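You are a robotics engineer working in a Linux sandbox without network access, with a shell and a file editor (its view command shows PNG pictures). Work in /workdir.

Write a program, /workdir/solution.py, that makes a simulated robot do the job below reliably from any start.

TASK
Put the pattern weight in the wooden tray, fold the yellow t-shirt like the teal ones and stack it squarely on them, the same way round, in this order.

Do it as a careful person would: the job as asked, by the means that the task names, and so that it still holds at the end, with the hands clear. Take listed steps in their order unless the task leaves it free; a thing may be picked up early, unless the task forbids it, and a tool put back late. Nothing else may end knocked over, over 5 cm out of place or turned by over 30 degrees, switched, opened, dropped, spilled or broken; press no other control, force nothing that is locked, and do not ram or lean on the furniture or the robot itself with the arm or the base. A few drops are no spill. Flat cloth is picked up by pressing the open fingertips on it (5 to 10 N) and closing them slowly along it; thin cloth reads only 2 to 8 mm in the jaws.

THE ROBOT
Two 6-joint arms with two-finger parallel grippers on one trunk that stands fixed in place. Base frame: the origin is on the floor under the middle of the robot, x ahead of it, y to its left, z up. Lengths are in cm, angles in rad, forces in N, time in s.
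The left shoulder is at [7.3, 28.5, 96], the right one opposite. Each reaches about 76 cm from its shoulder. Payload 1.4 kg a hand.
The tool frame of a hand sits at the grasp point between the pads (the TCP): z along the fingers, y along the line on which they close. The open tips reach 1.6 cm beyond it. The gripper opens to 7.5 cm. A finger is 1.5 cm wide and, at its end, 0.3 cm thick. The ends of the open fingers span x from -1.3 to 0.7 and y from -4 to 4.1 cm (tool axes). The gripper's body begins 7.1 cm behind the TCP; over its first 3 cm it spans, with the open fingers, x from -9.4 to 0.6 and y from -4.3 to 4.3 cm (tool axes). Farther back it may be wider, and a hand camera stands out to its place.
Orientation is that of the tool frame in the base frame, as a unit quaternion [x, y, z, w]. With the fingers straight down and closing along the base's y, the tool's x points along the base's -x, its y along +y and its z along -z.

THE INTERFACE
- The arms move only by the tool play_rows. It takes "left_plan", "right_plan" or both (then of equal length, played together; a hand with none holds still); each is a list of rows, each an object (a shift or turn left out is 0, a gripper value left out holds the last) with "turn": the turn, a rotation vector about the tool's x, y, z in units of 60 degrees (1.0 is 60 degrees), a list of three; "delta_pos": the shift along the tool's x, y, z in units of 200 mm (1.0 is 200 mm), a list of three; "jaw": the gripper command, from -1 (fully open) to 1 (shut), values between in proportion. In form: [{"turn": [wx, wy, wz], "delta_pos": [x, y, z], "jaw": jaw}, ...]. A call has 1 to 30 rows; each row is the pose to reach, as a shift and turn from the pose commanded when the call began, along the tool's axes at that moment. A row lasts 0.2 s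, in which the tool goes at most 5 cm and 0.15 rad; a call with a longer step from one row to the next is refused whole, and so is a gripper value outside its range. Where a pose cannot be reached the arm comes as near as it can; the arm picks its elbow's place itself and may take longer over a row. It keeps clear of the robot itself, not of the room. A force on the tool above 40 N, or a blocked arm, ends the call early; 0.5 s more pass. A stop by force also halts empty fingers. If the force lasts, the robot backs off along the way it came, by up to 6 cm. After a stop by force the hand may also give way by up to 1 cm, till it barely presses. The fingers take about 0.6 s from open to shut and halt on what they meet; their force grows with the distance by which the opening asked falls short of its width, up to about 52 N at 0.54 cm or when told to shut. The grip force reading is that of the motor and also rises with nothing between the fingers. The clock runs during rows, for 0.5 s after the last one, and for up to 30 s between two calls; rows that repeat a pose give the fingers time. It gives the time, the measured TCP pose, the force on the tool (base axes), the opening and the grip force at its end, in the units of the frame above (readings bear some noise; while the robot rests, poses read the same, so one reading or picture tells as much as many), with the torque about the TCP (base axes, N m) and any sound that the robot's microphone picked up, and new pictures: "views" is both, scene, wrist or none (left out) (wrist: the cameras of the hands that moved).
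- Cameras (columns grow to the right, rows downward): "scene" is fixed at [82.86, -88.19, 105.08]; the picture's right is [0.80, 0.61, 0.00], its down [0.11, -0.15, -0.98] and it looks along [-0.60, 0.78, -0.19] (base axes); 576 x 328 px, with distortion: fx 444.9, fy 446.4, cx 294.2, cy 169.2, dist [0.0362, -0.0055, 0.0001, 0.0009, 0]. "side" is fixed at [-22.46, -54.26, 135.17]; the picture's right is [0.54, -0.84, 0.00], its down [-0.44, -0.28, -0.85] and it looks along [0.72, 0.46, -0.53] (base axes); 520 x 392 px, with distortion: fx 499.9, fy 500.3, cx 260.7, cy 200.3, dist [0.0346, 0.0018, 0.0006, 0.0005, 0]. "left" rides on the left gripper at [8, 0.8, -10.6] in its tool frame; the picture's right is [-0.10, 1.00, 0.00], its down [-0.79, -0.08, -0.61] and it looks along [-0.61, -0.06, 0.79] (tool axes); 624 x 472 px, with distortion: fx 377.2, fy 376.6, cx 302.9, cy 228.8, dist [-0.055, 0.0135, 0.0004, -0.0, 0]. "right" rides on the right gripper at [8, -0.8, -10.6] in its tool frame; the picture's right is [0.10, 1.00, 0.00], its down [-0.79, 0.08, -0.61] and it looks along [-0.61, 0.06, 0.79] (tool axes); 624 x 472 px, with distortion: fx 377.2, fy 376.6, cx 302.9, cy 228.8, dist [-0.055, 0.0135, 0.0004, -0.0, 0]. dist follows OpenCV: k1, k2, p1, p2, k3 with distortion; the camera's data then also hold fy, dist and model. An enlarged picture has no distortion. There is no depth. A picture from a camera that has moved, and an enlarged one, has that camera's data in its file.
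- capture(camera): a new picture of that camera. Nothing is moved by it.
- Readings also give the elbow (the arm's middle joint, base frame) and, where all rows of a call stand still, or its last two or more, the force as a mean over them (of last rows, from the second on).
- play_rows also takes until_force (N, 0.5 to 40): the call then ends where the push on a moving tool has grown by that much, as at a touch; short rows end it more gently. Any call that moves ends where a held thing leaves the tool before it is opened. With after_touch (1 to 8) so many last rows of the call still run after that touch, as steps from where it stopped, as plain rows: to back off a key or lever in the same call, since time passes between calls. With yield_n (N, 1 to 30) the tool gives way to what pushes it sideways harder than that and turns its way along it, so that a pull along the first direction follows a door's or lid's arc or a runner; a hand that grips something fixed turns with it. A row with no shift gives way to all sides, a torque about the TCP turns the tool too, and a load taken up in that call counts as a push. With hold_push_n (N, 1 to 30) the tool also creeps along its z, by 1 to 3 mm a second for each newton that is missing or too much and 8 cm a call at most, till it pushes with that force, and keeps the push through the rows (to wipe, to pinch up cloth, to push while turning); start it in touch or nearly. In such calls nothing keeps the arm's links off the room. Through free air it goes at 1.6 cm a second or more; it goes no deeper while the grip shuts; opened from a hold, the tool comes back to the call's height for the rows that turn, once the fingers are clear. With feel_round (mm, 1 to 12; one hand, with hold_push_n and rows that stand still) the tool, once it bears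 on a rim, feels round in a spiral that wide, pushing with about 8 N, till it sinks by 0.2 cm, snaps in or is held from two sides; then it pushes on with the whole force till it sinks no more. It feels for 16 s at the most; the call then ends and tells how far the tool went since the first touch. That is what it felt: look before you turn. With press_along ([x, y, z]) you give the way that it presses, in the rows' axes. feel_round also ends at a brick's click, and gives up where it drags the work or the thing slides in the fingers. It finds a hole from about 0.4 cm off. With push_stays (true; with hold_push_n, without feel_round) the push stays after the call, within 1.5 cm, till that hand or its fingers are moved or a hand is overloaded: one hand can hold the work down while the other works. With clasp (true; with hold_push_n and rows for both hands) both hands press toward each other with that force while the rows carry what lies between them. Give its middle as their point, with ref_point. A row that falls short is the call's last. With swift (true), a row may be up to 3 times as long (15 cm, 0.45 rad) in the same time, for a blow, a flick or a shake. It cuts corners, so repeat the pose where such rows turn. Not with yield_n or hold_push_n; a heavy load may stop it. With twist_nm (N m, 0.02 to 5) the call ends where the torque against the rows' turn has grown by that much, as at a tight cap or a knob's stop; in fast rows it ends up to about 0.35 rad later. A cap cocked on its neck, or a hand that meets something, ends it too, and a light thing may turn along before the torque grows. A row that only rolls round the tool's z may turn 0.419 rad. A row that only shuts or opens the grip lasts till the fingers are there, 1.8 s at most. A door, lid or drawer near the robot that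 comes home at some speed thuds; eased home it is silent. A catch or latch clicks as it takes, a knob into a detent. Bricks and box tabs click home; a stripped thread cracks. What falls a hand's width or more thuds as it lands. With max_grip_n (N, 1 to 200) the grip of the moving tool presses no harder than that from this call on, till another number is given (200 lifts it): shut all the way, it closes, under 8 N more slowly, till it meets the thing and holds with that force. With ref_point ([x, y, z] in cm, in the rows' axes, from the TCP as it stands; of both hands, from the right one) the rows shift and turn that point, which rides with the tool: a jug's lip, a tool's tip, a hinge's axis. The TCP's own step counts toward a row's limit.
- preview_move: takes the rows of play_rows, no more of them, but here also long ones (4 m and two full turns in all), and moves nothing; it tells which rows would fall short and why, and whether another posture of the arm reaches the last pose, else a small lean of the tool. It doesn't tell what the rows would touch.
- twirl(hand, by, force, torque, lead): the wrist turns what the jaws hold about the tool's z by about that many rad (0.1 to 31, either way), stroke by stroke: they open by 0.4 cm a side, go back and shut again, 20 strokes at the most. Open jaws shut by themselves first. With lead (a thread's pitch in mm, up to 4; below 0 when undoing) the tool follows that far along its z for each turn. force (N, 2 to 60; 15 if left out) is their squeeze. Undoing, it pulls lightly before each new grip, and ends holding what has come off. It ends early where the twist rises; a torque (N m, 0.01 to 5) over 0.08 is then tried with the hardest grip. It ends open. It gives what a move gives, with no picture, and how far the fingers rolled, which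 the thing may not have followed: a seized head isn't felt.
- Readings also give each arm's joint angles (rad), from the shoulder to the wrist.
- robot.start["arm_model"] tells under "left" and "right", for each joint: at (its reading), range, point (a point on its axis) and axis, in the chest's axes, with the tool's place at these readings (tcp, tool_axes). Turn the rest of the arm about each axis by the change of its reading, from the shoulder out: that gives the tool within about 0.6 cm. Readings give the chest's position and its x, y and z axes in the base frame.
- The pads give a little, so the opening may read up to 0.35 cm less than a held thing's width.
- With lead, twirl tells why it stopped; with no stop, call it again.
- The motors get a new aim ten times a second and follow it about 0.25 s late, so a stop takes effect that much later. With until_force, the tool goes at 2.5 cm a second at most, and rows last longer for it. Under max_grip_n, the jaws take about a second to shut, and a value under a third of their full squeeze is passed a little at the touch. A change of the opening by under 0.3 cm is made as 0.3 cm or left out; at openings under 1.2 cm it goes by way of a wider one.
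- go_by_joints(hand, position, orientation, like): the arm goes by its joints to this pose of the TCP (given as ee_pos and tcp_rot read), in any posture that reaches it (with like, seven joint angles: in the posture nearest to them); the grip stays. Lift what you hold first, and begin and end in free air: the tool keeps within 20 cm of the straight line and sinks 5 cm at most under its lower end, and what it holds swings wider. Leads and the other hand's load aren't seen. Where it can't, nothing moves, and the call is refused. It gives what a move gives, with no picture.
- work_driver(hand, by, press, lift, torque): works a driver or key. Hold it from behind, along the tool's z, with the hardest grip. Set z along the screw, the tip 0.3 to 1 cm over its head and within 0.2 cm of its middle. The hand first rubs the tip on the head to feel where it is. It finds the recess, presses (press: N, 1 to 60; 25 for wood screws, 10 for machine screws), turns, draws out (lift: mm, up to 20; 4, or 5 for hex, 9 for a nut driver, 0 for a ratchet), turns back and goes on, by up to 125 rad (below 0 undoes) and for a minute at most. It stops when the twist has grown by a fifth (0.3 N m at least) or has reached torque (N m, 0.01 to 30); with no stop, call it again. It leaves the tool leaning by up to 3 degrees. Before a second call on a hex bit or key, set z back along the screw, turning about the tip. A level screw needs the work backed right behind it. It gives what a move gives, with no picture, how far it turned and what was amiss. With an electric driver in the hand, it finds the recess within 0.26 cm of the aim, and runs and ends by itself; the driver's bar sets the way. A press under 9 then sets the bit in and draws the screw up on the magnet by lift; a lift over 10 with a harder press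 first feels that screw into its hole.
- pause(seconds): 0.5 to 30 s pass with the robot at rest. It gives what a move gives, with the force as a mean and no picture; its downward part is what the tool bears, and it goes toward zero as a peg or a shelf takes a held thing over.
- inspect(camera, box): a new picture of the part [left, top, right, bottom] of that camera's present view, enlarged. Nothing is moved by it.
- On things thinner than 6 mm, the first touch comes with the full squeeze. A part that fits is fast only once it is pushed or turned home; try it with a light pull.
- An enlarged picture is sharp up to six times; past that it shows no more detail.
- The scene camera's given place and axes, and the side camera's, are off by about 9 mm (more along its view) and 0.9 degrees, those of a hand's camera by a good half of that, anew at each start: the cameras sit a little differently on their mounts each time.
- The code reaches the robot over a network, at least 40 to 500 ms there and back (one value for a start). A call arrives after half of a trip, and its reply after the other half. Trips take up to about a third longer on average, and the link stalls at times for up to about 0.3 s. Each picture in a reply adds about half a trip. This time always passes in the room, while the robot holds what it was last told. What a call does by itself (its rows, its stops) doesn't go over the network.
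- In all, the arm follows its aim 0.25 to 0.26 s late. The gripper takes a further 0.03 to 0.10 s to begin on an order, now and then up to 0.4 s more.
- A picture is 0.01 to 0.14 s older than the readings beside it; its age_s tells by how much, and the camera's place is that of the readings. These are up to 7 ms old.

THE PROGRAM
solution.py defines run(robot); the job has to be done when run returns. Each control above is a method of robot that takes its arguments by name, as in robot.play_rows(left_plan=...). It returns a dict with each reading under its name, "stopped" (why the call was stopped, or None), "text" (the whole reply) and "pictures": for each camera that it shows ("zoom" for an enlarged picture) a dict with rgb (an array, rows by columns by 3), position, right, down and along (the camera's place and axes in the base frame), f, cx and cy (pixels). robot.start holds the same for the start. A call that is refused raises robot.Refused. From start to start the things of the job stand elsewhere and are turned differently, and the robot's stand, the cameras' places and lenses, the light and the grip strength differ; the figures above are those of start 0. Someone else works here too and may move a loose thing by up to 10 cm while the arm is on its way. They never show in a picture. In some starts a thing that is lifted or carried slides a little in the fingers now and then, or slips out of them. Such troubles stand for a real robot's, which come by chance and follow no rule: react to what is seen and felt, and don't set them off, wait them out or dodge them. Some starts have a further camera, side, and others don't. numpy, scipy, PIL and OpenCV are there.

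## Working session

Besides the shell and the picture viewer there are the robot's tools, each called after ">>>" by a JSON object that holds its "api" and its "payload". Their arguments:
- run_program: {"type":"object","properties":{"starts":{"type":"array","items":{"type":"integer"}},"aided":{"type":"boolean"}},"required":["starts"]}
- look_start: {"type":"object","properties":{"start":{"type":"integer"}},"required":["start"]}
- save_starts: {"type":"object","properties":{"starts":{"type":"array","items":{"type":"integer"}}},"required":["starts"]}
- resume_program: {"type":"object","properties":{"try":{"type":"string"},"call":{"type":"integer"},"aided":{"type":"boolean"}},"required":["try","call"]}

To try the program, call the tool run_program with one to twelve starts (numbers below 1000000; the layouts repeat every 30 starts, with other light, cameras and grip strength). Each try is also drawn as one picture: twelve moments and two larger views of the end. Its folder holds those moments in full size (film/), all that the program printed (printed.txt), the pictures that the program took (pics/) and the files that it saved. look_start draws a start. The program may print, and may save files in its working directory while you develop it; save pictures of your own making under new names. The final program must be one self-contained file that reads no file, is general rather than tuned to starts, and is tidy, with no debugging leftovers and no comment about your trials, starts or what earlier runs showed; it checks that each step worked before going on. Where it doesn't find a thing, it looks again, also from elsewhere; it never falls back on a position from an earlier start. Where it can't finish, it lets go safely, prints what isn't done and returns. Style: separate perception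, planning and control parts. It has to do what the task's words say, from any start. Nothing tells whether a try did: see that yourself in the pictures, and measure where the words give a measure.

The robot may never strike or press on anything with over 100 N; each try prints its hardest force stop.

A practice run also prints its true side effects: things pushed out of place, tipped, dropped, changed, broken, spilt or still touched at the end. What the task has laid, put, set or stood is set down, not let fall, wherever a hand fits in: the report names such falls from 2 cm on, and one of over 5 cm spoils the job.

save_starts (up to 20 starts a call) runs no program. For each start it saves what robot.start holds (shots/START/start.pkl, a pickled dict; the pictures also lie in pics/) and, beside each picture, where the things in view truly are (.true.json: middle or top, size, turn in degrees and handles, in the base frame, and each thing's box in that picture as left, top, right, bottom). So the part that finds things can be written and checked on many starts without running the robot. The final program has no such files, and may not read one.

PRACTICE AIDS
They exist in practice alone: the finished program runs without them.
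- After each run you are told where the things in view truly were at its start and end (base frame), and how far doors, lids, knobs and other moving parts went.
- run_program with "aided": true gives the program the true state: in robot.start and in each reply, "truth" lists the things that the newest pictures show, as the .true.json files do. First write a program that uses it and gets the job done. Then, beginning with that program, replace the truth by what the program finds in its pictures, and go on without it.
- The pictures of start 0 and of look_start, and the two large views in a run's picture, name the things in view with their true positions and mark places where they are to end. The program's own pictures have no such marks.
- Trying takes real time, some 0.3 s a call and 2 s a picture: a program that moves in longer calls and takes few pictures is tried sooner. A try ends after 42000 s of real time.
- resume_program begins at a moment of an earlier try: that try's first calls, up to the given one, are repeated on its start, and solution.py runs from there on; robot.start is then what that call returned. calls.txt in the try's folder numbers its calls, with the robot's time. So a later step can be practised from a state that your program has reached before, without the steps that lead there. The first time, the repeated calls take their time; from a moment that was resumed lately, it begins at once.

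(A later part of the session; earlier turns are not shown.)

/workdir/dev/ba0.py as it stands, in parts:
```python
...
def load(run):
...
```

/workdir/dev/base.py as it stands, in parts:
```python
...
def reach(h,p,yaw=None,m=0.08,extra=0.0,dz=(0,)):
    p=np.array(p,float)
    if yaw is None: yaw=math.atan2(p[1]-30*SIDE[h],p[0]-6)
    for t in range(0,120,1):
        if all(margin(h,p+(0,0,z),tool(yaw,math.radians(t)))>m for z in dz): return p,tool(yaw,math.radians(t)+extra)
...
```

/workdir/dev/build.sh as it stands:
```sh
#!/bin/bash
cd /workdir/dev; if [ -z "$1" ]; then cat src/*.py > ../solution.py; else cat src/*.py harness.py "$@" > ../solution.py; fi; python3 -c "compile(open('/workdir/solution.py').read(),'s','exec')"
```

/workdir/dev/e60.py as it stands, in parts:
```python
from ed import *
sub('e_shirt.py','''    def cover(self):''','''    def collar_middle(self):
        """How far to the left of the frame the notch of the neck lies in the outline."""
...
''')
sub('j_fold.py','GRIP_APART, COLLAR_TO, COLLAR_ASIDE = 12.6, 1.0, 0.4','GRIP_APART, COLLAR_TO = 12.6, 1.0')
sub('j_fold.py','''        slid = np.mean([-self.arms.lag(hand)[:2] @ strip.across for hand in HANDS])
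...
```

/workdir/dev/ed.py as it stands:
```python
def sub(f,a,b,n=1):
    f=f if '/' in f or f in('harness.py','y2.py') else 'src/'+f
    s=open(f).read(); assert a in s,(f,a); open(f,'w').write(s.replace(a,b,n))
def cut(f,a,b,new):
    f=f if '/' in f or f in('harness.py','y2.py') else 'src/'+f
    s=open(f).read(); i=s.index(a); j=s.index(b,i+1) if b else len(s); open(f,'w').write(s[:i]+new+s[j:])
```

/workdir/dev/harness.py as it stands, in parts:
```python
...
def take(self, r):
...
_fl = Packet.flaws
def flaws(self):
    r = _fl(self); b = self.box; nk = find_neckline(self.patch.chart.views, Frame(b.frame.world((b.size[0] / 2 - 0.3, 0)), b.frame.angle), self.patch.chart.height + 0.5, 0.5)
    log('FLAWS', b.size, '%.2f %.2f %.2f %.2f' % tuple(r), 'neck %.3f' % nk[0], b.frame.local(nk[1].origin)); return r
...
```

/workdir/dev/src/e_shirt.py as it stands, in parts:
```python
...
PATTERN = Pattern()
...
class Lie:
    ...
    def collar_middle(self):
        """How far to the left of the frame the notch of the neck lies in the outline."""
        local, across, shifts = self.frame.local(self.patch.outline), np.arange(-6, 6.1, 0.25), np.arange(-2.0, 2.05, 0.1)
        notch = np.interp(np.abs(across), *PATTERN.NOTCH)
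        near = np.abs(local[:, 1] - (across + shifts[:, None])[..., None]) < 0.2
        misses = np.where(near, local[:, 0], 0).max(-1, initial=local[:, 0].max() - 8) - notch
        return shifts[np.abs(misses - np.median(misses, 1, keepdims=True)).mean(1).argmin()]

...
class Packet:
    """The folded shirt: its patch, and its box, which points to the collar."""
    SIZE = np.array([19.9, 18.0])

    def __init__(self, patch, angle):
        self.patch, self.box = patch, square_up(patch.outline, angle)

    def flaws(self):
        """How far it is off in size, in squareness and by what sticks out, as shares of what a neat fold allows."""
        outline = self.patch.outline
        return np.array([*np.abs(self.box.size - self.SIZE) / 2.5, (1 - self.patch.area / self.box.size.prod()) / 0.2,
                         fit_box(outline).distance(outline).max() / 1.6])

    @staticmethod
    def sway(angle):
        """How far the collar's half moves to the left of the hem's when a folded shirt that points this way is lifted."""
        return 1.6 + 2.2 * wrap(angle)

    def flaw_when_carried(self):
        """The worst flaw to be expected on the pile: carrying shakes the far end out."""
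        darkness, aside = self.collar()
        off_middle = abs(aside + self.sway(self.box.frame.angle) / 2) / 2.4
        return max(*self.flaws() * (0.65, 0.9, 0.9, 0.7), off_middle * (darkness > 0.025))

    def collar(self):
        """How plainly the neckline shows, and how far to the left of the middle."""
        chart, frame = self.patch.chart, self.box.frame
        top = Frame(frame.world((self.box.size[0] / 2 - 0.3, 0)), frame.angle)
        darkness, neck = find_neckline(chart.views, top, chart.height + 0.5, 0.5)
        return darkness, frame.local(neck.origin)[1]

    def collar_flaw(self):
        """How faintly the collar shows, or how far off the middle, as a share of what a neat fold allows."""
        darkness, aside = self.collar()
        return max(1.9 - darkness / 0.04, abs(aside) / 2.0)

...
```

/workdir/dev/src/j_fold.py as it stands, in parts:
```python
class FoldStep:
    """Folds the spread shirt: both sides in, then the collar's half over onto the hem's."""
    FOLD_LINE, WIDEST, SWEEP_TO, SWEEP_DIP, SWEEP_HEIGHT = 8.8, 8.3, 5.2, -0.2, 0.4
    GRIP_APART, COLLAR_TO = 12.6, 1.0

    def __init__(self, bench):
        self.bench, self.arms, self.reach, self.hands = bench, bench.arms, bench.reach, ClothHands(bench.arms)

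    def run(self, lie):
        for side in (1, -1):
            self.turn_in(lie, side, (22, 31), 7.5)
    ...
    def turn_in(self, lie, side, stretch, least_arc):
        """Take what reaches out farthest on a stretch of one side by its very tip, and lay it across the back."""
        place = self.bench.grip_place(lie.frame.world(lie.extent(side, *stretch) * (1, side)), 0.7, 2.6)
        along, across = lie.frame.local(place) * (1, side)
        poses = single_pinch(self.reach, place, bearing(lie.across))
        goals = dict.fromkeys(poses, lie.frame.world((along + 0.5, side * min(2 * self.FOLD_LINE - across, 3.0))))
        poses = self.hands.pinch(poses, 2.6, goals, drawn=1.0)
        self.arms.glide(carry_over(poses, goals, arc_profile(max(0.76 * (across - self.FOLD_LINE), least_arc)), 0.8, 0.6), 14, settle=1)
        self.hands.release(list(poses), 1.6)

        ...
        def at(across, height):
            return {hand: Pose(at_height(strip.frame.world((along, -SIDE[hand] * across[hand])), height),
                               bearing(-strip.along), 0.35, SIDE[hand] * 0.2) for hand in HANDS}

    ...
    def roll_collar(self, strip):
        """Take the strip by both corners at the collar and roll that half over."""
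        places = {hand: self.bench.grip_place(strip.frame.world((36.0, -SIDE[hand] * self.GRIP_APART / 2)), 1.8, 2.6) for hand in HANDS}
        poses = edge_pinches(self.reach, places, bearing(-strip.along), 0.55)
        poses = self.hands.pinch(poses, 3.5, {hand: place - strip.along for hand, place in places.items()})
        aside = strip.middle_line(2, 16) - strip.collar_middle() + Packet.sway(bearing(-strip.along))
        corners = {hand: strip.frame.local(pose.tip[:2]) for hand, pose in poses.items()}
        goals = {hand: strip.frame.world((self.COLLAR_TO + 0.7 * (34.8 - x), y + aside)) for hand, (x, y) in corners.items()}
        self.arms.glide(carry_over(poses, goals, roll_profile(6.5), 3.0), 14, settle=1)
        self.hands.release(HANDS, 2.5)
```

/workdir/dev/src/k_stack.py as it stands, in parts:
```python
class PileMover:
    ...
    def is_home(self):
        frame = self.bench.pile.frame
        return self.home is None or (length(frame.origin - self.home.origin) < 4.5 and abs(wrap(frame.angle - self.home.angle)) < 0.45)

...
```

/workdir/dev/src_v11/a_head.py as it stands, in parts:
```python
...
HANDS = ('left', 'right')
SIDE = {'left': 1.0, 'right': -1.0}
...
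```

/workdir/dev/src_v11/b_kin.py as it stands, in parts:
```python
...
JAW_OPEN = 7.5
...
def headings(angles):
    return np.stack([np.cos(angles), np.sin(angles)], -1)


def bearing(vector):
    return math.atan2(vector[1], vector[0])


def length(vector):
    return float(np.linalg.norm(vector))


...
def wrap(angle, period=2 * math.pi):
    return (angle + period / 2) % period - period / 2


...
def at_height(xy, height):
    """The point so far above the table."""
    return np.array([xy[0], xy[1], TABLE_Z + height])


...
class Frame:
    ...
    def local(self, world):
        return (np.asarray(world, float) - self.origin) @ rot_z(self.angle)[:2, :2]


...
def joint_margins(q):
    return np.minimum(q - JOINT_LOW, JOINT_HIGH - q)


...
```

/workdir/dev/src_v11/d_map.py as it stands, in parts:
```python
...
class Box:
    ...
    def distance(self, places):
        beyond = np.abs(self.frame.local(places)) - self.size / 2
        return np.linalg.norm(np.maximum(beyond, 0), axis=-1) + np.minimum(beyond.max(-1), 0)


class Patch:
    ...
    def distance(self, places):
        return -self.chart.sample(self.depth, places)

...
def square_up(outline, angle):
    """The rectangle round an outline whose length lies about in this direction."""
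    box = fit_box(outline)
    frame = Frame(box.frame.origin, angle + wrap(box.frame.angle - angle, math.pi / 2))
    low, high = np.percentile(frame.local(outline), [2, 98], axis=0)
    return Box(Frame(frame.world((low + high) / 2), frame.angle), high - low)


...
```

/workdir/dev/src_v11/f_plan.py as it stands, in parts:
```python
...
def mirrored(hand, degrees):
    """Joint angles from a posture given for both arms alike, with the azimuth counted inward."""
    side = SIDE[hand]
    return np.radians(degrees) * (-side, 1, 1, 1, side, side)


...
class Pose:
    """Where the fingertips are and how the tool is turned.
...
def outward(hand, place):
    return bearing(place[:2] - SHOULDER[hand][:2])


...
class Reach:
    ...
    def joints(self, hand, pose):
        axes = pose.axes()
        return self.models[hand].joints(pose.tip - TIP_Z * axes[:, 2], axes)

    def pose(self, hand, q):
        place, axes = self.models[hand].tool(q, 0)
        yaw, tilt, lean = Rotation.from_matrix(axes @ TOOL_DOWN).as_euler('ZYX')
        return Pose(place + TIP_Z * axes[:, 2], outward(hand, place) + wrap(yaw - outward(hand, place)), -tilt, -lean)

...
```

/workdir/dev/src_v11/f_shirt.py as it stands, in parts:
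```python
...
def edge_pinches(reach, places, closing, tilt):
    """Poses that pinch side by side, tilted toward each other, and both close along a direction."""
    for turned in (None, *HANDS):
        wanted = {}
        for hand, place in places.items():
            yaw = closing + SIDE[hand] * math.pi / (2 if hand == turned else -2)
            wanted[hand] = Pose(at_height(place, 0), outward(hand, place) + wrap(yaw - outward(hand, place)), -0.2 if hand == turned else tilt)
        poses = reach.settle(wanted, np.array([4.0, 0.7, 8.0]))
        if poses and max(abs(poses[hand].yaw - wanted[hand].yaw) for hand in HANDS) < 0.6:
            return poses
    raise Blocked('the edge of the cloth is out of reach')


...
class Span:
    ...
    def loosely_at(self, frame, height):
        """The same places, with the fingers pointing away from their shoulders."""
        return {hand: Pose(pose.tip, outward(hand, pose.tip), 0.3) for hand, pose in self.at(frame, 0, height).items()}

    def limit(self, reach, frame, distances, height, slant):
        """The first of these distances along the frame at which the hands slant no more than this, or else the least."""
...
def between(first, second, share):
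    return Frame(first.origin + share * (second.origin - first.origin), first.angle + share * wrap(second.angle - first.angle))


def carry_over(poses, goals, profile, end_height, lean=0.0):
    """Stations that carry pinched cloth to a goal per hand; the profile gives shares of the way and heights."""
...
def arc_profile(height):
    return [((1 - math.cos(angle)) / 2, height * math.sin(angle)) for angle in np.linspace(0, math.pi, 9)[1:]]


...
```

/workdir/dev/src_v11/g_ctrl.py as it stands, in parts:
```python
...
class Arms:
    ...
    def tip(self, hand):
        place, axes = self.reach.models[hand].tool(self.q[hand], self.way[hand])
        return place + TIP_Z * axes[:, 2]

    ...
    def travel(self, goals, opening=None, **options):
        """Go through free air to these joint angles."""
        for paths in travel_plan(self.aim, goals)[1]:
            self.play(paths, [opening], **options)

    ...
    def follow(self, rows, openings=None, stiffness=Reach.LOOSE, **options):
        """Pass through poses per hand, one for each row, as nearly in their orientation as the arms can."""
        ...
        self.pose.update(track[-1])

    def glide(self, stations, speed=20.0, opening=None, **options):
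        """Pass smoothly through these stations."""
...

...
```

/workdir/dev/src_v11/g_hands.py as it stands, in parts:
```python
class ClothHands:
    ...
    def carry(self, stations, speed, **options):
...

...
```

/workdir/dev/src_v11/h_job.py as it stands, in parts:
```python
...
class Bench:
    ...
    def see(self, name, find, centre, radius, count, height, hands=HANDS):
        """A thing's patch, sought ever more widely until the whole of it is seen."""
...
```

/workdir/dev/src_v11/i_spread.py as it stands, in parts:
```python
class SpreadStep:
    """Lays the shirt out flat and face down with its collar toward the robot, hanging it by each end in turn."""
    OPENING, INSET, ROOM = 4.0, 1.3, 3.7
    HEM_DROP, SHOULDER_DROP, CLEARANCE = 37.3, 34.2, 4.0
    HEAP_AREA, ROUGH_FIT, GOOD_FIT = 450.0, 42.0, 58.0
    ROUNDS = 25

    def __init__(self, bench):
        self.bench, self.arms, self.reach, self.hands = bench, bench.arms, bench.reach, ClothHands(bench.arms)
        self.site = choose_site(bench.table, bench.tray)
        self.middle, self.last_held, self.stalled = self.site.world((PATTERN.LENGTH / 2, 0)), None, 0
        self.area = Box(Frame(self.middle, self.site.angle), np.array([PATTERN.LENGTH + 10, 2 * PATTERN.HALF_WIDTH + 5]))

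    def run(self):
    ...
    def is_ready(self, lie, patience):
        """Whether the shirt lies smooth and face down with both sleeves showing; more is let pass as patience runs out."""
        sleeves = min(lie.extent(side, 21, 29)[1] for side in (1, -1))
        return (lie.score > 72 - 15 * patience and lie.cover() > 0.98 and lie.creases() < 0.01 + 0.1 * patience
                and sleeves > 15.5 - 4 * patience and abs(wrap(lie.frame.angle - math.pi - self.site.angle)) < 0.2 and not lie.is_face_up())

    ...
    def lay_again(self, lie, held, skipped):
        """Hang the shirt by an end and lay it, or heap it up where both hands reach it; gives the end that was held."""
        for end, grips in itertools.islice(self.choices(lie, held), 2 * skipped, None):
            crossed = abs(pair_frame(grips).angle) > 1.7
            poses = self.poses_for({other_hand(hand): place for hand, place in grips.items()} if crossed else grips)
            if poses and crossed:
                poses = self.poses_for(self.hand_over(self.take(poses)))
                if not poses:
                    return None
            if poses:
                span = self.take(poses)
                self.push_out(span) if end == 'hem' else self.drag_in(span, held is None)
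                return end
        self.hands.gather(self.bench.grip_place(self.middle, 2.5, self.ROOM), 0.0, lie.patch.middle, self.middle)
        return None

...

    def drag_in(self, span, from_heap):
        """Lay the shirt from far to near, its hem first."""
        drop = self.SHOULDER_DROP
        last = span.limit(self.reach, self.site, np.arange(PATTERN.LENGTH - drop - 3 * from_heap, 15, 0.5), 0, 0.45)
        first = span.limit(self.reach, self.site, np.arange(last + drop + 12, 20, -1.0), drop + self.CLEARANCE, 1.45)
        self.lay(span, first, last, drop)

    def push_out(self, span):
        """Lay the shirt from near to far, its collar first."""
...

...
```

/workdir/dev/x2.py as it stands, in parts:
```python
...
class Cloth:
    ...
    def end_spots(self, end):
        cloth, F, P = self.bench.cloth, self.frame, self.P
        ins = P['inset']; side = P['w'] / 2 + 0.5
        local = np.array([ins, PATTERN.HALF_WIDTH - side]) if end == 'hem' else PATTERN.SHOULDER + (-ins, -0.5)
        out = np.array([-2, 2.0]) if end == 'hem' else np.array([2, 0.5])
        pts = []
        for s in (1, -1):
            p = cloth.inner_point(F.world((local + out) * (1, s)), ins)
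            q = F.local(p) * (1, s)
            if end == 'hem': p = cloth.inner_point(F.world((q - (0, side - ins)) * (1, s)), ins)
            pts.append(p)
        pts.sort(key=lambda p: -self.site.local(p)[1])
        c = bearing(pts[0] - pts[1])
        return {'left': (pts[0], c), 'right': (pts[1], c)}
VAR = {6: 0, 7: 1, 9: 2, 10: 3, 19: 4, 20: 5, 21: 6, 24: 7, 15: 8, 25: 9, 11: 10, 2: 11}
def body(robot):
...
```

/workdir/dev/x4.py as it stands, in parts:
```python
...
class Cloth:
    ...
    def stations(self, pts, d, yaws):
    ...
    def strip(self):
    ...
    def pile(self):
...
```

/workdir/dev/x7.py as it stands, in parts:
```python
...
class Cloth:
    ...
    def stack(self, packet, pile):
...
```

```bash
cd /workdir/dev; cat > e61.py <<'E'
from ed import *
cut('e_shirt.py','''    @staticmethod
    def sway(angle):''','''    def collar(self):''','''    def flaw_when_carried(self):
        """The worst flaw to be expected on the pile: carrying shakes the far end out, widens it and shifts its collar."""
        darkness, aside = self.collar()
        off_middle = abs(aside + self.COLLAR_SWAY) / 2.2 * (darkness > 0.025)
        return max(*self.flaws(self.SPREAD) * (0.85, 0.9, 0.9, 0.7), off_middle)

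''')
sub('e_shirt.py','''    SIZE = np.array([19.9, 18.0])
''','''    SIZE, SPREAD, COLLAR_SWAY = np.array([19.9, 18.0]), (0.8, 0.7), 0.8
''')
sub('e_shirt.py','def flaws(self):','def flaws(self, spread=0.0):')
sub('e_shirt.py','np.abs(self.box.size - self.SIZE) / 2.5','np.abs(self.box.size + spread - self.SIZE) / 2.5')
sub('e_shirt.py','1.9 - darkness / 0.04','1.75 - darkness / 0.04')
sub('j_fold.py','- strip.collar_middle() + Packet.sway(bearing(-strip.along))','- 1.2 * strip.collar_middle() + Packet.COLLAR_SWAY')
sub('j_fold.py','= 8.8, 8.3, 5.2','= 8.55, 8.3, 5.2')
sub('j_fold.py','- across, 3.0)','- across, 2.5)')
sub('i_spread.py','''    HEM_DROP, SHOULDER_DROP, CLEARANCE = 37.3, 34.2, 4.0
''','''    HEM_DROP, SHOULDER_DROP, CLEARANCE = 37.3, 34.2, 4.0
    EDGE_MARGIN, HEAP_MARGIN = 3.0, 9.0
''')
sub('i_spread.py','''                span = self.take(poses)
                self.push_out(span) if end == 'hem' else self.drag_in(span, held is None)
                return end
''','''                if end == 'hem':
                    self.push_out(self.take(poses))
                else:
                    self.drag_in(self.take(poses), lie.patch.area < self.HEAP_AREA)
                return end
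''')
cut('i_spread.py','''    def drag_in(self''','''        first = span.limit(self.reach, self.site, np.arange(last + drop''','''    def drag_in(self, span, from_heap):
        """Lay the shirt from far to near, its hem first; a heap may not unroll, so it stops well short of the table's edge."""
        drop, margin = self.SHOULDER_DROP, self.HEAP_MARGIN if from_heap else self.EDGE_MARGIN
        ends = [along for along in np.arange(PATTERN.LENGTH - drop - 3 * from_heap, 20, 0.5)
                if all(self.bench.table.local(pose.tip[:2])[0] > margin for pose in span.at(self.site, along, 0).values())]
        last = span.limit(self.reach, self.site, ends, 0, 0.45)
''')
sub('harness.py','''def flaws(self):
    r = _fl(self);''','''def flaws(self, *a):
    r = _fl(self, *a);''')
E
PYTHONPATH=. python3 e61.py; python3 -c "
import pickle,numpy as np
np.set_printoptions(precision=1,suppress=True,linewidth=200)
R=pickle.load(open('/tmp/ov.pkl','rb'));B=R[R[:,2]>450];print(B[np.argsort(B[:,3])[:8]]);print(B[np.argsort(B[:,6])[:10]])"; cat src/a_head.py src/h_job.py
```

```text
[[  1.   32.3 695.   -0.3  16.    1.7  27.1  -1.5 168.   30. ]
 [  1.3  40.1 907.    0.4   4.    1.6  18.9  -1.  160.    7. ]
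 [  1.4  36.  891.    1.2  11.    2.4  23.   -1.1 185.   23. ]
 [  1.2  22.4 915.    1.5  25.    3.6  26.1  -1.3 160.   38. ]
 [  2.1  28.7 526.    1.6  20.    4.7  19.8  -2.8 207.   39. ]
 [  4.2  24.3 966.    3.4   7.    5.6  32.9  -2.1 191.   11. ]
 [  4.5  20.1 950.    3.6  10.    4.6  33.9  -0.8 161.   19. ]
 [  4.3  26.5 990.    3.6   3.    5.5  32.3  -1.9 161.    5. ]]
[[  1.3  40.1 907.    0.4   4.    1.6  18.9  -1.  160.    7. ]
 [  2.1  28.7 526.    1.6  20.    4.7  19.8  -2.8 207.   39. ]
 [  4.2  36.4 533.    6.4   9.    2.2  20.    4.3 205.   15. ]
 [  1.6  33.5 840.    8.    3.    4.   20.2   6.3 167.    5. ]
 [  4.6  37.6 509.    5.8   5.    2.   21.9   5.3 167.    7. ]
 [  4.6  19.4 916.   15.1   9.    4.1  22.    7.1 167.   11. ]
 [  4.8  13.  676.   13.4  13.    3.4  22.5  10.1 187.   30. ]
 [  4.9  29.4 592.    5.1  22.    2.6  22.8   0.4 203.   42. ]
 [  1.4  36.  891.    1.2  11.    2.4  23.   -1.1 185.   23. ]
 [  4.2  20.2 456.    4.5  15.    3.7  23.2   0.5 160.   26. ]]
"""Put the pattern weight in its tray, fold the yellow t-shirt and stack it on the teal ones.

Parts: geometry, perception (calibration, table map, things, shirt), planning, control and the job.
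Lengths are in cm, angles in rad, and places in the robot's base frame.
"""
import contextlib
import functools
import itertools
import math
import re
from dataclasses import dataclass

import cv2
import numpy as np
from scipy import interpolate, ndimage, optimize, sparse
from scipy.spatial.transform import Rotation

HANDS = ('left', 'right')
SIDE = {'left': 1.0, 'right': -1.0}
TABLE_Z = 74.0
UP = np.array([0.0, 0.0, 1.0])


# ======================================================================================
# The job
# ======================================================================================

class Bench:
    """The robot at its table: looks around, and knows where the things last stood."""

    def __init__(self, robot):
        self.arms = Arms(robot)
        self.eyes = self.reach = self.viewpoints = None
        self.table = self.tray = self.pile = self.weight = self.cloth = None

    def survey(self):
        """Look over the whole table, calibrate the arms on these pictures and find the things."""
        arms, views = self.arms, []
        arms.rest()
        for swing in (0, -14, 8):
            for postures in SURVEY:
                arms.travel({hand: mirrored(hand, np.add(posture, (swing, 0, 0, 0, 0, 0))) for hand, posture in zip(HANDS, postures)},
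                            JAW_OPEN, settle=4, views='wrist')
                arms.learn_friction()
                views += [arms.view(hand) for hand in HANDS]
            arms.rest()
            missing = self.settle_in(views)
            if not missing:
                return
        raise Unfinished(f'{missing} is not to be seen')

    def settle_in(self, views):
        """Find the things in these views; gives the name of one that they do not show."""
        self.eyes = Eyes(views)
        self.reach = self.arms.reach = Reach(self.eyes.models)
        chart = TableMap([self.eyes.prepare(view) for view in views], Frame(np.array([50.0, -8.0]), 0.0), (96, 156), 3, 1.0)
        self.weight = find_weight(chart)
        cloth, teal = find_cloth(chart, self.weight), find_teal(chart)
        if cloth is None or teal is None:
            return 'the yellow t-shirt' if cloth is None else 'the teal pile'
        self.cloth, self.pile = Patch(chart, cloth), fit_box(chart.outline(teal))
        self.table = find_table(chart, self.cloth.middle)
        self.tray = find_tray(chart, self.table)
        if self.tray is None:
            return 'the wooden tray'
        self.viewpoints = Viewpoints(self.eyes, self.has_room)
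        return None

    def has_room(self, points):
        """Whether these points of a hand stay over the part of the table that is in use, and off the trunk."""
        local = self.table.local(points[:, :2])
        ends = self.table.local([self.tray.frame.origin, self.pile.frame.origin])[:, 1]
        return bool(local[:, 0].max() < 55 and ends.min() - 30 < local[:, 1].min() and local[:, 1].max() < ends.max() + 20
                    and points[:, 0].min() > 14)

    def keep_clear(self, of_pile):
        """Have the grippers' bodies and cameras kept off the tray with its weight, and perhaps off the pile."""
        weight = Box(Frame(self.weight, 0.0), np.full(2, 2 * WEIGHT_RADIUS))
        self.reach.obstacles = [(self.tray, TRAY_RIM), (weight, TRAY_FLOOR + WEIGHT_HEIGHT)] + [(self.pile, PILE_HEIGHT)] * of_pile

    def grip_place(self, wanted, depth, room):
        """The nearest place so deep within the cloth that is on the table, with so much room from the tray and the pile."""
        places = self.cloth.chart.places
        free = (self.table.local(places)[..., 0] > 1.2) & (np.minimum(self.tray.distance(places), self.pile.distance(places)) > room)
        return self.cloth.inner_point(wanted, depth, free)

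    def photograph(self, centre, radius, count, hands=HANDS):
        """Views of a disc on the table, taken with one hand at a time."""
        chosen, views = self.viewpoints.choose(centre, radius, count, hands), []
        if any(arm_gap({**self.arms.aim, hand: REST[hand]}) < 5 for hand in HANDS):
            with contextlib.suppress(Blocked):
                self.arms.rest()
        for hand in sorted(hands, key=lambda hand: -length(self.arms.aim[hand] - REST[hand])):
            postures = [q for who, q in chosen if who == hand]
            while postures:
                postures.sort(key=lambda q: length(q - self.arms.aim[hand]))
                try:
                    self.arms.rest([other_hand(hand)])
                    self.arms.travel({hand: postures[0]}, JAW_OPEN, settle=4, views='wrist')
                    views.append(self.eyes.prepare(self.arms.view(hand)))
                except Blocked:
                    self.arms.let_go()
                del postures[0]
        if not views:
            raise Unfinished('the arms cannot move to look')
        return views

    def chart(self, centre, radius, count, height, scale=5, hands=HANDS):
        views = self.photograph(centre, radius, count, hands)
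        return TableMap(views, Frame(np.array(centre, float), self.table.angle), (2 * radius + 12,) * 2, scale, height)

    def see(self, name, find, centre, radius, count, height, hands=HANDS):
        """A thing's patch, sought ever more widely until the whole of it is seen."""
        for _ in range(4):
            chart = self.chart(centre, radius, count, height, 6 if radius < 35 else 3, hands)
            mask = find(chart)
            if mask is not None:
                inside = np.pad(chart.seen[1:-1, 1:-1], 1) | (self.table.local(chart.places)[..., 0] < 0)
                if (grown(mask, 2) & ~inside).sum() < 4 * chart.scale:
                    return Patch(chart, mask)
                centre = chart.places[mask].mean(0)
            radius, count, hands = radius + (6 if mask is not None else 18), count + 2, HANDS
        raise Unfinished(f'{name} is lost from sight')

    def see_cloth(self, centre, radius, count, height=0.8):
        self.cloth = self.see('the yellow t-shirt', functools.partial(find_cloth, weight=self.weight), centre, radius, count, height)
        return self.cloth


@dataclass
class Leg:
    """One hand's way with the weight: how awkward it is, the tool's tilt, and the places with the heights to be cleared there."""
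    cost: float
    hand: str
    tilt: float
    places: np.ndarray
    heights: np.ndarray


class WeightStep:
    """Puts the pattern weight in the tray, by way of a spot in the middle if no arm reaches both."""
    MOST_TILT, CARRY_HEIGHT, USUAL_SAG = 0.73, 1.5, 1.0

    def __init__(self, bench):
        self.bench, self.arms, self.reach = bench, bench.arms, bench.reach
        self.beyond, self.height, self.tried = 0.1, 0.1, []

    def run(self):
        bench, self.reach.obstacles = self.bench, []
        if bench.weight is None:
            bench.weight = bench.cloth.middle
            self.look_again()
        for _ in range(12):
            try:
                self.move_on()
            except Blocked:
                self.arms.let_go()
            if self.is_done():
                return
        raise Unfinished('the pattern weight would not go into the tray')

    def is_done(self):
        self.look_again()
        return self.bench.tray.distance(self.bench.weight) < -WEIGHT_RADIUS

    def look_again(self):
        bench = self.bench
        for radius, count in ((16, 3), (30, 6), (45, 10)):
            chart = bench.chart(bench.weight, radius, count, 1.0, 4)
            weight = find_weight(chart, bench.weight)
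            if weight is not None:
                bench.weight = weight
                if length(weight - bench.tray.frame.origin) > 8:
                    chart = bench.chart(bench.tray.frame.origin, 20, 3, 1.0, 4)
                bench.tray = find_tray(chart, bench.table) or bench.tray
                return
        raise Unfinished('the pattern weight is lost from sight')

    def strain(self, hand, tilt, height, place):
        return self.reach.strains({hand: Pose(at_height(place, height), outward(hand, place), tilt)}).max()

    def tilts(self, hand, place):
        """The tilts with which this hand can work at this place while the other one rests."""
        return {tilt for tilt in np.arange(-0.4, self.MOST_TILT, 0.02) if not any(self.strain(hand, tilt, height, place) for height in (0, 5))}

    def leg(self, terrain, start, goals):
        """The easiest way from the start to one of these goals, or None; a hand that has failed there is less welcome."""
        legs = []
        for hand in HANDS:
            taking = self.tilts(hand, start)
            ways = [(abs(tilt) + 0.03 * length(goal - goals[0]), tilt, goal) for goal in goals for tilt in taking & self.tilts(hand, goal)]
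            if ways:
                cost, tilt, goal = min(ways, key=lambda way: way[0])
                places, heights = terrain.route(start, goal, functools.partial(self.strain, hand, tilt, 2.0))
                failures = sum(who == hand and length(place - start) < 3 for who, place in self.tried)
                legs.append(Leg(cost + 0.15 * max(heights.max() - TRAY_RIM, 0) + 0.4 * (1 + failures), hand, tilt, places, heights))
        return min(legs, key=lambda leg: leg.cost, default=None)

    def move_on(self):
        """Carry the weight to the tray, or to where it can be taken anew for that."""
        bench = self.bench
        terrain = Terrain(bench.table, [(bench.cloth.distance, 7.0), (bench.pile.distance, 4.2), (bench.tray.distance, TRAY_RIM)])
        spots = bench.tray.frame.world([(x * (bench.tray.size[0] / 2 - 5.5), 0) for x in (0, -1, 1)])
        plans = [[self.leg(terrain, bench.weight, spots)]]
        plans += [[self.leg(terrain, bench.weight, [place]), self.leg(terrain, place, spots)] for place in terrain.handovers(bench.weight, spots[0])]
        plan = min(filter(all, plans), key=lambda legs: sum(leg.cost for leg in legs), default=None)
        if plan is None:
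            raise Unfinished('the pattern weight or its tray is out of reach')
        leg = plan[0]
        self.tried.append((leg.hand, bench.weight))
        if self.pick_up(leg.hand, leg.tilt):
            self.carry(leg.hand, leg.places, leg.heights, len(plan) == 1)

    def sight(self, hand):
        """The hand's present picture as a map of what lies around its fingers."""
        view = self.bench.eyes.prepare(self.arms.view(hand))
        return TableMap([view], Frame(self.arms.tip(hand)[:2], 0.0), (30, 30), 8, 0.7)

    def pick_up(self, hand, tilt):
        """Grip the weight by its foot; after a miss, the next grip is lower and reaches a little more or less far."""
        bench, arms = self.bench, self.arms

        def above(height):
            away = outward(hand, bench.weight)
            return {hand: Pose(at_height(bench.weight + (self.beyond + 0.5 * tilt) * heading(away), height), away, tilt)}

        arms.rest([other_hand(hand)])
        arms.go(above(12), JAW_OPEN)
        for height in (8.0, 4.5):
            for _ in range(3):
                arms.glide([above(height)], settle=3, views='wrist')
                seen = find_weight(self.sight(hand), bench.weight)
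                if seen is None:
                    return False
                moved, bench.weight = length(seen - bench.weight), seen
                if moved < 1.2:
                    break
        arms.glide([above(self.height)], 6.0, settle=2)
        arms.jaws([hand], 0.0, settle=1)
        if self.holds(hand):
            return True
        self.beyond, self.height = (self.beyond + 1.4) % 2.1 - 0.7, max(self.height - 0.5, -0.9)
        arms.let_go([hand])
        return False

    def holds(self, hand):
        return abs(self.arms.opening(hand) - 2 * WEIGHT_RADIUS + 0.2) < 0.7

    def carry(self, hand, places, heights, into_tray):
        bench, arms = self.bench, self.arms
        held, grip = arms.pose[hand], arms.tip(hand)[2] - TABLE_Z

        def over(place, height):
            return {hand: Pose(at_height(place, grip + height), outward(hand, place), held.tilt)}

        track = [over(place, height + self.CARRY_HEIGHT) for place, height in zip(places, ndimage.maximum_filter1d(heights, 5))]
        sag = self.USUAL_SAG
        arms.glide([shifted(track[0], sag * UP)], 6.0)
        for first in range(0, len(track), 3):
            bench.weight = arms.tip(hand)[:2]
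            if not self.holds(hand):
                return arms.let_go([hand])
            sag = np.clip(arms.lag(hand)[2], 0.6, 2.4)
            arms.follow([shifted(poses, sag * UP) for poses in track[first:first + 3]])
        floor = TRAY_FLOOR if into_tray else 0.0
        if into_tray and not self.is_over_tray(hand):
            back = np.flatnonzero(heights == heights.min())[-1]
            arms.follow([shifted(poses, sag * UP) for poses in track[back:][::-1]])
            places, floor = places[:back + 1], 0.0
        bench.weight = places[-1]
        arms.glide([over(places[-1], floor - 0.25)], 4.0, settle=1)
        return arms.let_go([hand])

    def is_over_tray(self, hand):
        """Whether there is wood all around the held weight, as far as the hand's camera sees."""
        self.arms.play({hand: [self.arms.aim[hand]]}, settle=1, views='wrist')
        chart = self.sight(hand)
        near = chart.seen & (np.linalg.norm(chart.places - self.arms.tip(hand)[:2], axis=-1) < 4.0)
        return is_bare(chart.tones)[near].sum() < 0.1 * near.sum() + 1
```

```bash
cd /workdir/dev; ./build.sh; cd ..; python3 - <<'E'
import ast,re,collections
s=open('solution.py').read();t=ast.parse(s)
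words=collections.Counter(re.findall(r'[A-Za-z_]\w*',re.sub(r'""".*?"""','',s,flags=re.S)))
for n in ast.walk(t):
    if isinstance(n,(ast.FunctionDef,ast.ClassDef)) and words[n.name]<2 and not n.name.startswith('__'): print('unused',n.name)
    if isinstance(n,ast.Name) and isinstance(n.ctx,ast.Store) and words[n.id]<2: print('unused var',n.id)
    if isinstance(n,ast.Attribute) and isinstance(n.ctx,ast.Store) and words[n.attr]<2: print('unused attr',n.attr)
    if isinstance(n,ast.FunctionDef):
        names={x.id for x in ast.walk(n) if isinstance(x,ast.Name) and isinstance(x.ctx,ast.Load)}
        for a in n.args.args:
            if a.arg not in names and a.arg not in('self','cls'): print('unused arg',n.name,a.arg)
        for x in ast.walk(n):
            if isinstance(x,ast.Name) and isinstance(x.ctx,ast.Store) and x.id not in names and x.id!='_': print('unused local',n.name,x.id)
L=s.split('\n');print(len(L),[sum(len(l)>k for l in L) for k in (120,130,140,145,150)])
for i,l in enumerate(L):
    if len(l)>140: print(i+1,l)
print([l for l in L if '#' in l and '====' not in l]);print([l.strip() for l in L if re.search(r'print\(|open\(|truth|trial|\bstarts? \d',l)])
E
```

```text
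2474 [96, 30, 7, 3, 0]
1107         postures = itertools.product(range(-50, 81, 10), ((0, 65), (0, 85), (0, 100), (20, 50), (20, 70), (20, 90), (40, 40), (40, 60), (55, 35)),
1321                 poses = self.reach.settle({hand: self.pose(hand, place, direction, side)}, np.array([3.0, 0.7, 2.0]), track[-1] if track else None)
1441             wanted[hand] = Pose(at_height(place, 0), outward(hand, place) + wrap(yaw - outward(hand, place)), -0.2 if hand == turned else tilt)
1502             stations[-1][hand] = Pose(at_height(pose.tip[:2] + share * way, rise + share * end_height), pose.yaw, pose.tilt, pose.lean - back)
1964         return {tilt for tilt in np.arange(-0.4, self.MOST_TILT, 0.02) if not any(self.strain(hand, tilt, height, place) for height in (0, 5))}
1985         plans += [[self.leg(terrain, bench.weight, [place]), self.leg(terrain, place, spots)] for place in terrain.handovers(bench.weight, spots[0])]
2160         self.hands.carry([span.loosely_at(between(halfway, spot, share), height) for share, height in ((0, 14), (0.6, 8), (0.9, 2), (1, 0))],
['# Geometry and arm kinematics', '# Perception: pictures and calibration', '# Perception: the table seen from above, and the things on it', '# Perception: how the shirt lies', '# Planning: tool poses, paths and viewpoints', '# Planning: sliding the pile of folded shirts', '# Planning: holding and laying cloth', '# Control: moving the arms', '# The job']
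["print(f'Stopped: {trouble}.')", 'print(f\'Not done: {"; ".join(left)}.\' if left else \'Done.\')']
```

```bash
cd /workdir/dev; grep -n '.\{133,\}' src/*.py | cut -c5-; sed -n '1106,1110p' ../solution.py
```

```text
e_shirt.py:93:    arc = np.array([[(-0.5, 0) - headings(np.radians(np.arange(-70, 71, 5))) * (np.array([6.2, 5.0]) + beside) @ rot_z(turn)[:2, :2].T
f_plan.py:211:        postures = itertools.product(range(-50, 81, 10), ((0, 65), (0, 85), (0, 100), (20, 50), (20, 70), (20, 90), (40, 40), (40, 60), (55, 35)),
f_push.py:36:            leads = [[self.best_lead(hand, SHOULDER[hand][:2] + (radius, 0), angle) for angle in self.ANGLES] for radius in self.RADII]
f_push.py:37:            self.leads[hand] = interpolate.RegularGridInterpolator((self.RADII, self.ANGLES), leads, bounds_error=False, fill_value=-1.0)
f_push.py:46:            if joint_margins(self.reach.joints(hand, self.pose(hand, place, direction, side, tilt, lead))).min() > Reach.JOINT_MARGIN:
f_push.py:52:        return self.leads[hand](np.stack([np.linalg.norm(away, axis=-1), wrap(directions - np.arctan2(away[..., 1], away[..., 0]))], -1))
f_push.py:115:                poses = self.reach.settle({hand: self.pose(hand, place, direction, side)}, np.array([3.0, 0.7, 2.0]), track[-1] if track else None)
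f_shirt.py:51:            wanted[hand] = Pose(at_height(place, 0), outward(hand, place) + wrap(yaw - outward(hand, place)), -0.2 if hand == turned else tilt)
f_shirt.py:112:            stations[-1][hand] = Pose(at_height(pose.tip[:2] + share * way, rise + share * end_height), pose.yaw, pose.tilt, pose.lean - back)
g_ctrl.py:101:            steps = {hand: (asked[hand][i][0] - before[hand][0], turn_between(before[hand][1], asked[hand][i][1])) for hand in paths}
g_hands.py:41:            arms.follow([at(height, 0.0, 1.0) for height in (0.0, 0.0, 0.0, 1.5, 0.5 * rise, rise)], [opening], Reach.LEVEL, jaws=empty)
h_job.py:21:                arms.travel({hand: mirrored(hand, np.add(posture, (swing, 0, 0, 0, 0, 0))) for hand, posture in zip(HANDS, postures)},
h_job.py:63:        free = (self.table.local(places)[..., 0] > 1.2) & (np.minimum(self.tray.distance(places), self.pile.distance(places)) > room)
h_job.py:105:        self.cloth = self.see('the yellow t-shirt', functools.partial(find_cloth, weight=self.weight), centre, radius, count, height)
h_job.py:163:        return {tilt for tilt in np.arange(-0.4, self.MOST_TILT, 0.02) if not any(self.strain(hand, tilt, height, place) for height in (0, 5))}
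h_job.py:170:            ways = [(abs(tilt) + 0.03 * length(goal - goals[0]), tilt, goal) for goal in goals for tilt in taking & self.tilts(hand, goal)]
h_job.py:184:        plans += [[self.leg(terrain, bench.weight, [place]), self.leg(terrain, place, spots)] for place in terrain.handovers(bench.weight, spots[0])]
i_spread.py:37:                and sleeves > 15.5 - 4 * patience and abs(wrap(lie.frame.angle - math.pi - self.site.angle)) < 0.2 and not lie.is_face_up())
i_spread.py:101:        self.hands.carry([span.loosely_at(between(halfway, spot, share), height) for share, height in ((0, 14), (0.6, 8), (0.9, 2), (1, 0))],
j_fold.py:24:        self.arms.glide(carry_over(poses, goals, arc_profile(max(0.76 * (across - self.FOLD_LINE), least_arc)), 0.8, 0.6), 14, settle=1)
j_fold.py:60:        places = {hand: self.bench.grip_place(strip.frame.world((36.0, -SIDE[hand] * self.GRIP_APART / 2)), 1.8, 2.6) for hand in HANDS}
k_stack.py:13:        self.bench.pile = square_up(self.bench.see('the teal pile', find, guess.origin, 13, count, height, hands).outline, guess.angle)
k_stack.py:40:        return self.home is None or (length(frame.origin - self.home.origin) < 4.5 and abs(wrap(frame.angle - self.home.angle)) < 0.45)
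        self.eyes, self.options = eyes, []
        postures = itertools.product(range(-50, 81, 10), ((0, 65), (0, 85), (0, 100), (20, 50), (20, 70), (20, 90), (40, 40), (40, 60), (55, 35)),
                                     (60, 80), range(-60, 61, 20), (-105, -70, -35, 0, 35, 70, 105))
        for (azimuth, arm, *wrist), hand in itertools.product(postures, HANDS):
            q = mirrored(hand, (azimuth, *arm, *wrist))
```

```bash
cd /workdir/dev; cat > e62.py <<'E'
from ed import *
sub('e_shirt.py','''    arc = np.array([[(-0.5, 0) - headings(np.radians(np.arange(-70, 71, 5))) * (np''','''    circle = headings(np.radians(np.arange(-70, 71, 5)))
    arc = np.array([[(-0.5, 0) - circle * (np''')
sub('f_plan.py','''        postures = itertools.product(range(-50, 81, 10), ((0, 65), (0, 85), (0, 100), (20, 50), (20, 70), (20, 90), (40, 40), (40, 60), (55, 35)),
                                     (60, 80), range(-60, 61, 20), (-105, -70, -35, 0, 35, 70, 105))''','''        bends = (0, 65), (0, 85), (0, 100), (20, 50), (20, 70), (20, 90), (40, 40), (40, 60), (55, 35)
        postures = itertools.product(range(-50, 81, 10), bends, (60, 80), range(-60, 61, 20), range(-105, 106, 35))''')
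sub('f_push.py','for angle in self.ANGLES] for radius in self.RADII]','for angle in self.ANGLES]\n                     for radius in self.RADII]')
sub('f_push.py','RegularGridInterpolator((self.RADII','RegularGridInterpolator(\n                (self.RADII')
sub('f_push.py','''            if joint_margins(self.reach.joints(hand, self.pose(hand, place, direction, side, tilt, lead))).min()''','''            q = self.reach.joints(hand, self.pose(hand, place, direction, side, tilt, lead))
            if joint_margins(q).min()''')
sub('f_push.py','''        return self.leads[hand](np.stack([np.linalg.norm(away, axis=-1), wrap(directions - np.arctan2(away[..., 1], away[..., 0]))], -1))''','''        angles = wrap(directions - np.arctan2(away[..., 1], away[..., 0]))
        return self.leads[hand](np.stack([np.linalg.norm(away, axis=-1), angles], -1))''')
sub('f_push.py','''                poses = self.reach.settle({hand: self.pose(hand, place, direction, side)}, np''','''                wanted = {hand: self.pose(hand, place, direction, side)}
                poses = self.reach.settle(wanted, np''')
sub('f_shirt.py','''            yaw = closing + SIDE[hand] * math.pi / (2 if hand == turned else -2)
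            wanted[hand] = Pose(at_height(place, 0), outward(hand, place) + wrap(yaw - outward(hand, place)), -0.2''','''            away, yaw = outward(hand, place), closing + SIDE[hand] * math.pi / (2 if hand == turned else -2)
            wanted[hand] = Pose(at_height(place, 0), away + wrap(yaw - away), -0.2''')
sub('f_shirt.py','''            stations[-1][hand] = Pose(at_height(pose.tip[:2] + share * way, rise + share * end_height), pose''','''            tip = at_height(pose.tip[:2] + share * way, rise + share * end_height)
            stations[-1][hand] = Pose(tip, pose''')
sub('g_ctrl.py','asked[hand][i][1])) for hand in paths}','asked[hand][i][1]))\n                     for hand in paths}')
sub('g_hands.py','''            arms.follow([at(height, 0.0, 1.0) for height in (0.0, 0.0, 0.0, 1.5, 0.5 * rise, rise)], [opening]''','''            ascent = [at(height, 0.0, 1.0) for height in (0.0, 0.0, 0.0, 1.5, 0.5 * rise, rise)]
            arms.follow(ascent, [opening]''')
sub('h_job.py','''                arms.travel({hand: mirrored(hand, np.add(posture, (swing, 0, 0, 0, 0, 0))) for hand, posture in zip(HANDS, postures)},
                            JAW_OPEN''','''                goals = {hand: mirrored(hand, np.add(posture, (swing, 0, 0, 0, 0, 0))) for hand, posture in zip(HANDS, postures)}
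                arms.travel(goals, JAW_OPEN''')
sub('h_job.py','(np.minimum(self.tray.distance(places), self.pile.distance(places)) > room)','(self.tray.distance(places) > room) & (self.pile.distance(places) > room)')
sub('h_job.py','''        self.cloth = self.see('the yellow t-shirt', functools.partial(find_cloth, weight=self.weight), centre''','''        find = functools.partial(find_cloth, weight=self.weight)
        self.cloth = self.see('the yellow t-shirt', find, centre''')
sub('h_job.py','self.MOST_TILT, 0.02) if not any','self.MOST_TILT, 0.02)\n                if not any')
sub('h_job.py','tilt, goal) for goal in goals for','tilt, goal)\n                    for goal in goals for')
sub('h_job.py','spots)] for place in terrain.handovers','spots)]\n                  for place in terrain.handovers')
sub('i_spread.py','''        return (lie.score > 72''','''        askew = abs(wrap(lie.frame.angle - math.pi - self.site.angle))
        return (lie.score > 72''')
sub('i_spread.py','and abs(wrap(lie.frame.angle - math.pi - self.site.angle)) < 0.2 and','and askew < 0.2 and')
sub('i_spread.py','''        self.hands.carry([span.loosely_at(between(halfway, spot, share), height) for share, height in ((0, 14), (0.6, 8), (0.9, 2), (1, 0))],
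                         25, settle=1)''','''        path = (0, 14), (0.6, 8), (0.9, 2), (1, 0)
        self.hands.carry([span.loosely_at(between(halfway, spot, share), height) for share, height in path], 25, settle=1)''')
sub('j_fold.py','''        self.arms.glide(carry_over(poses, goals, arc_profile(max(0.76 * (across - self.FOLD_LINE), least_arc)), 0.8''','''        arc = arc_profile(max(0.76 * (across - self.FOLD_LINE), least_arc))
        self.arms.glide(carry_over(poses, goals, arc, 0.8''')
sub('j_fold.py','1.8, 2.6) for hand in HANDS}','1.8, 2.6)\n                  for hand in HANDS}')
sub('k_stack.py','''        self.bench.pile = square_up(self.bench.see('the teal pile', find, guess.origin, 13, count, height, hands).outline, guess.angle)''','''        patch = self.bench.see('the teal pile', find, guess.origin, 13, count, height, hands)
        self.bench.pile = square_up(patch.outline, guess.angle)''')
sub('k_stack.py','''        frame = self.bench.pile.frame
        return self.home is None or (length(frame.origin - self.home.origin) < 4.5 and abs(wrap(frame.angle - self.home.angle)) < 0.45)''','''        frame, home = self.bench.pile.frame, self.home
        return home is None or (length(frame.origin - home.origin) < 4.5 and abs(wrap(frame.angle - home.angle)) < 0.45)''')
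E
PYTHONPATH=. python3 e62.py; grep -n '.\{133,\}' src/*.py | cut -c5-60; ./build.sh y7.py; timeout 560 ./dry.sh 0 1 6 9 17 27 28 2>&1 | tail -12
```

```text
Done. real 129 0 473.79999999999995 
Done. real 121 1 494.7999999999999 
Done. real 117 6 452.2000000000002 
Done. real 123 9 460.6000000000001 
Done. real 133 17 449.99999999999994 

Done. real 127 28 427.80000000000007 
```

```bash
cd /workdir/dev; cat dry.sh; timeout 500 ./dry.sh 27 2>&1 | tail; free -m | head -2
```

```text
#!/bin/bash
cd /workdir/dev; for k in "$@"; do (timeout 280 python3 fake.py $k | tr '\n' ' '; echo; grep -E "BLOCK|Trace|Error" ../tmp/fake$k/log.txt | sort | uniq -c | cut -c1-150 | head -5) > ../tmp/dry$k.txt 2>&1 & done; wait; for k in "$@"; do cut -c1-400 ../tmp/dry$k.txt; done
Not done: folding the yellow t-shirt neatly and stacking it. real 29 27 739.8000000000008 
      8 BLOCKED [[69.0, -11.0, 72.0]] is out of reach follow/track/binit
               total        used        free      shared  buff/cache   available
Mem:            3984         366        3419          13         427        3617
```

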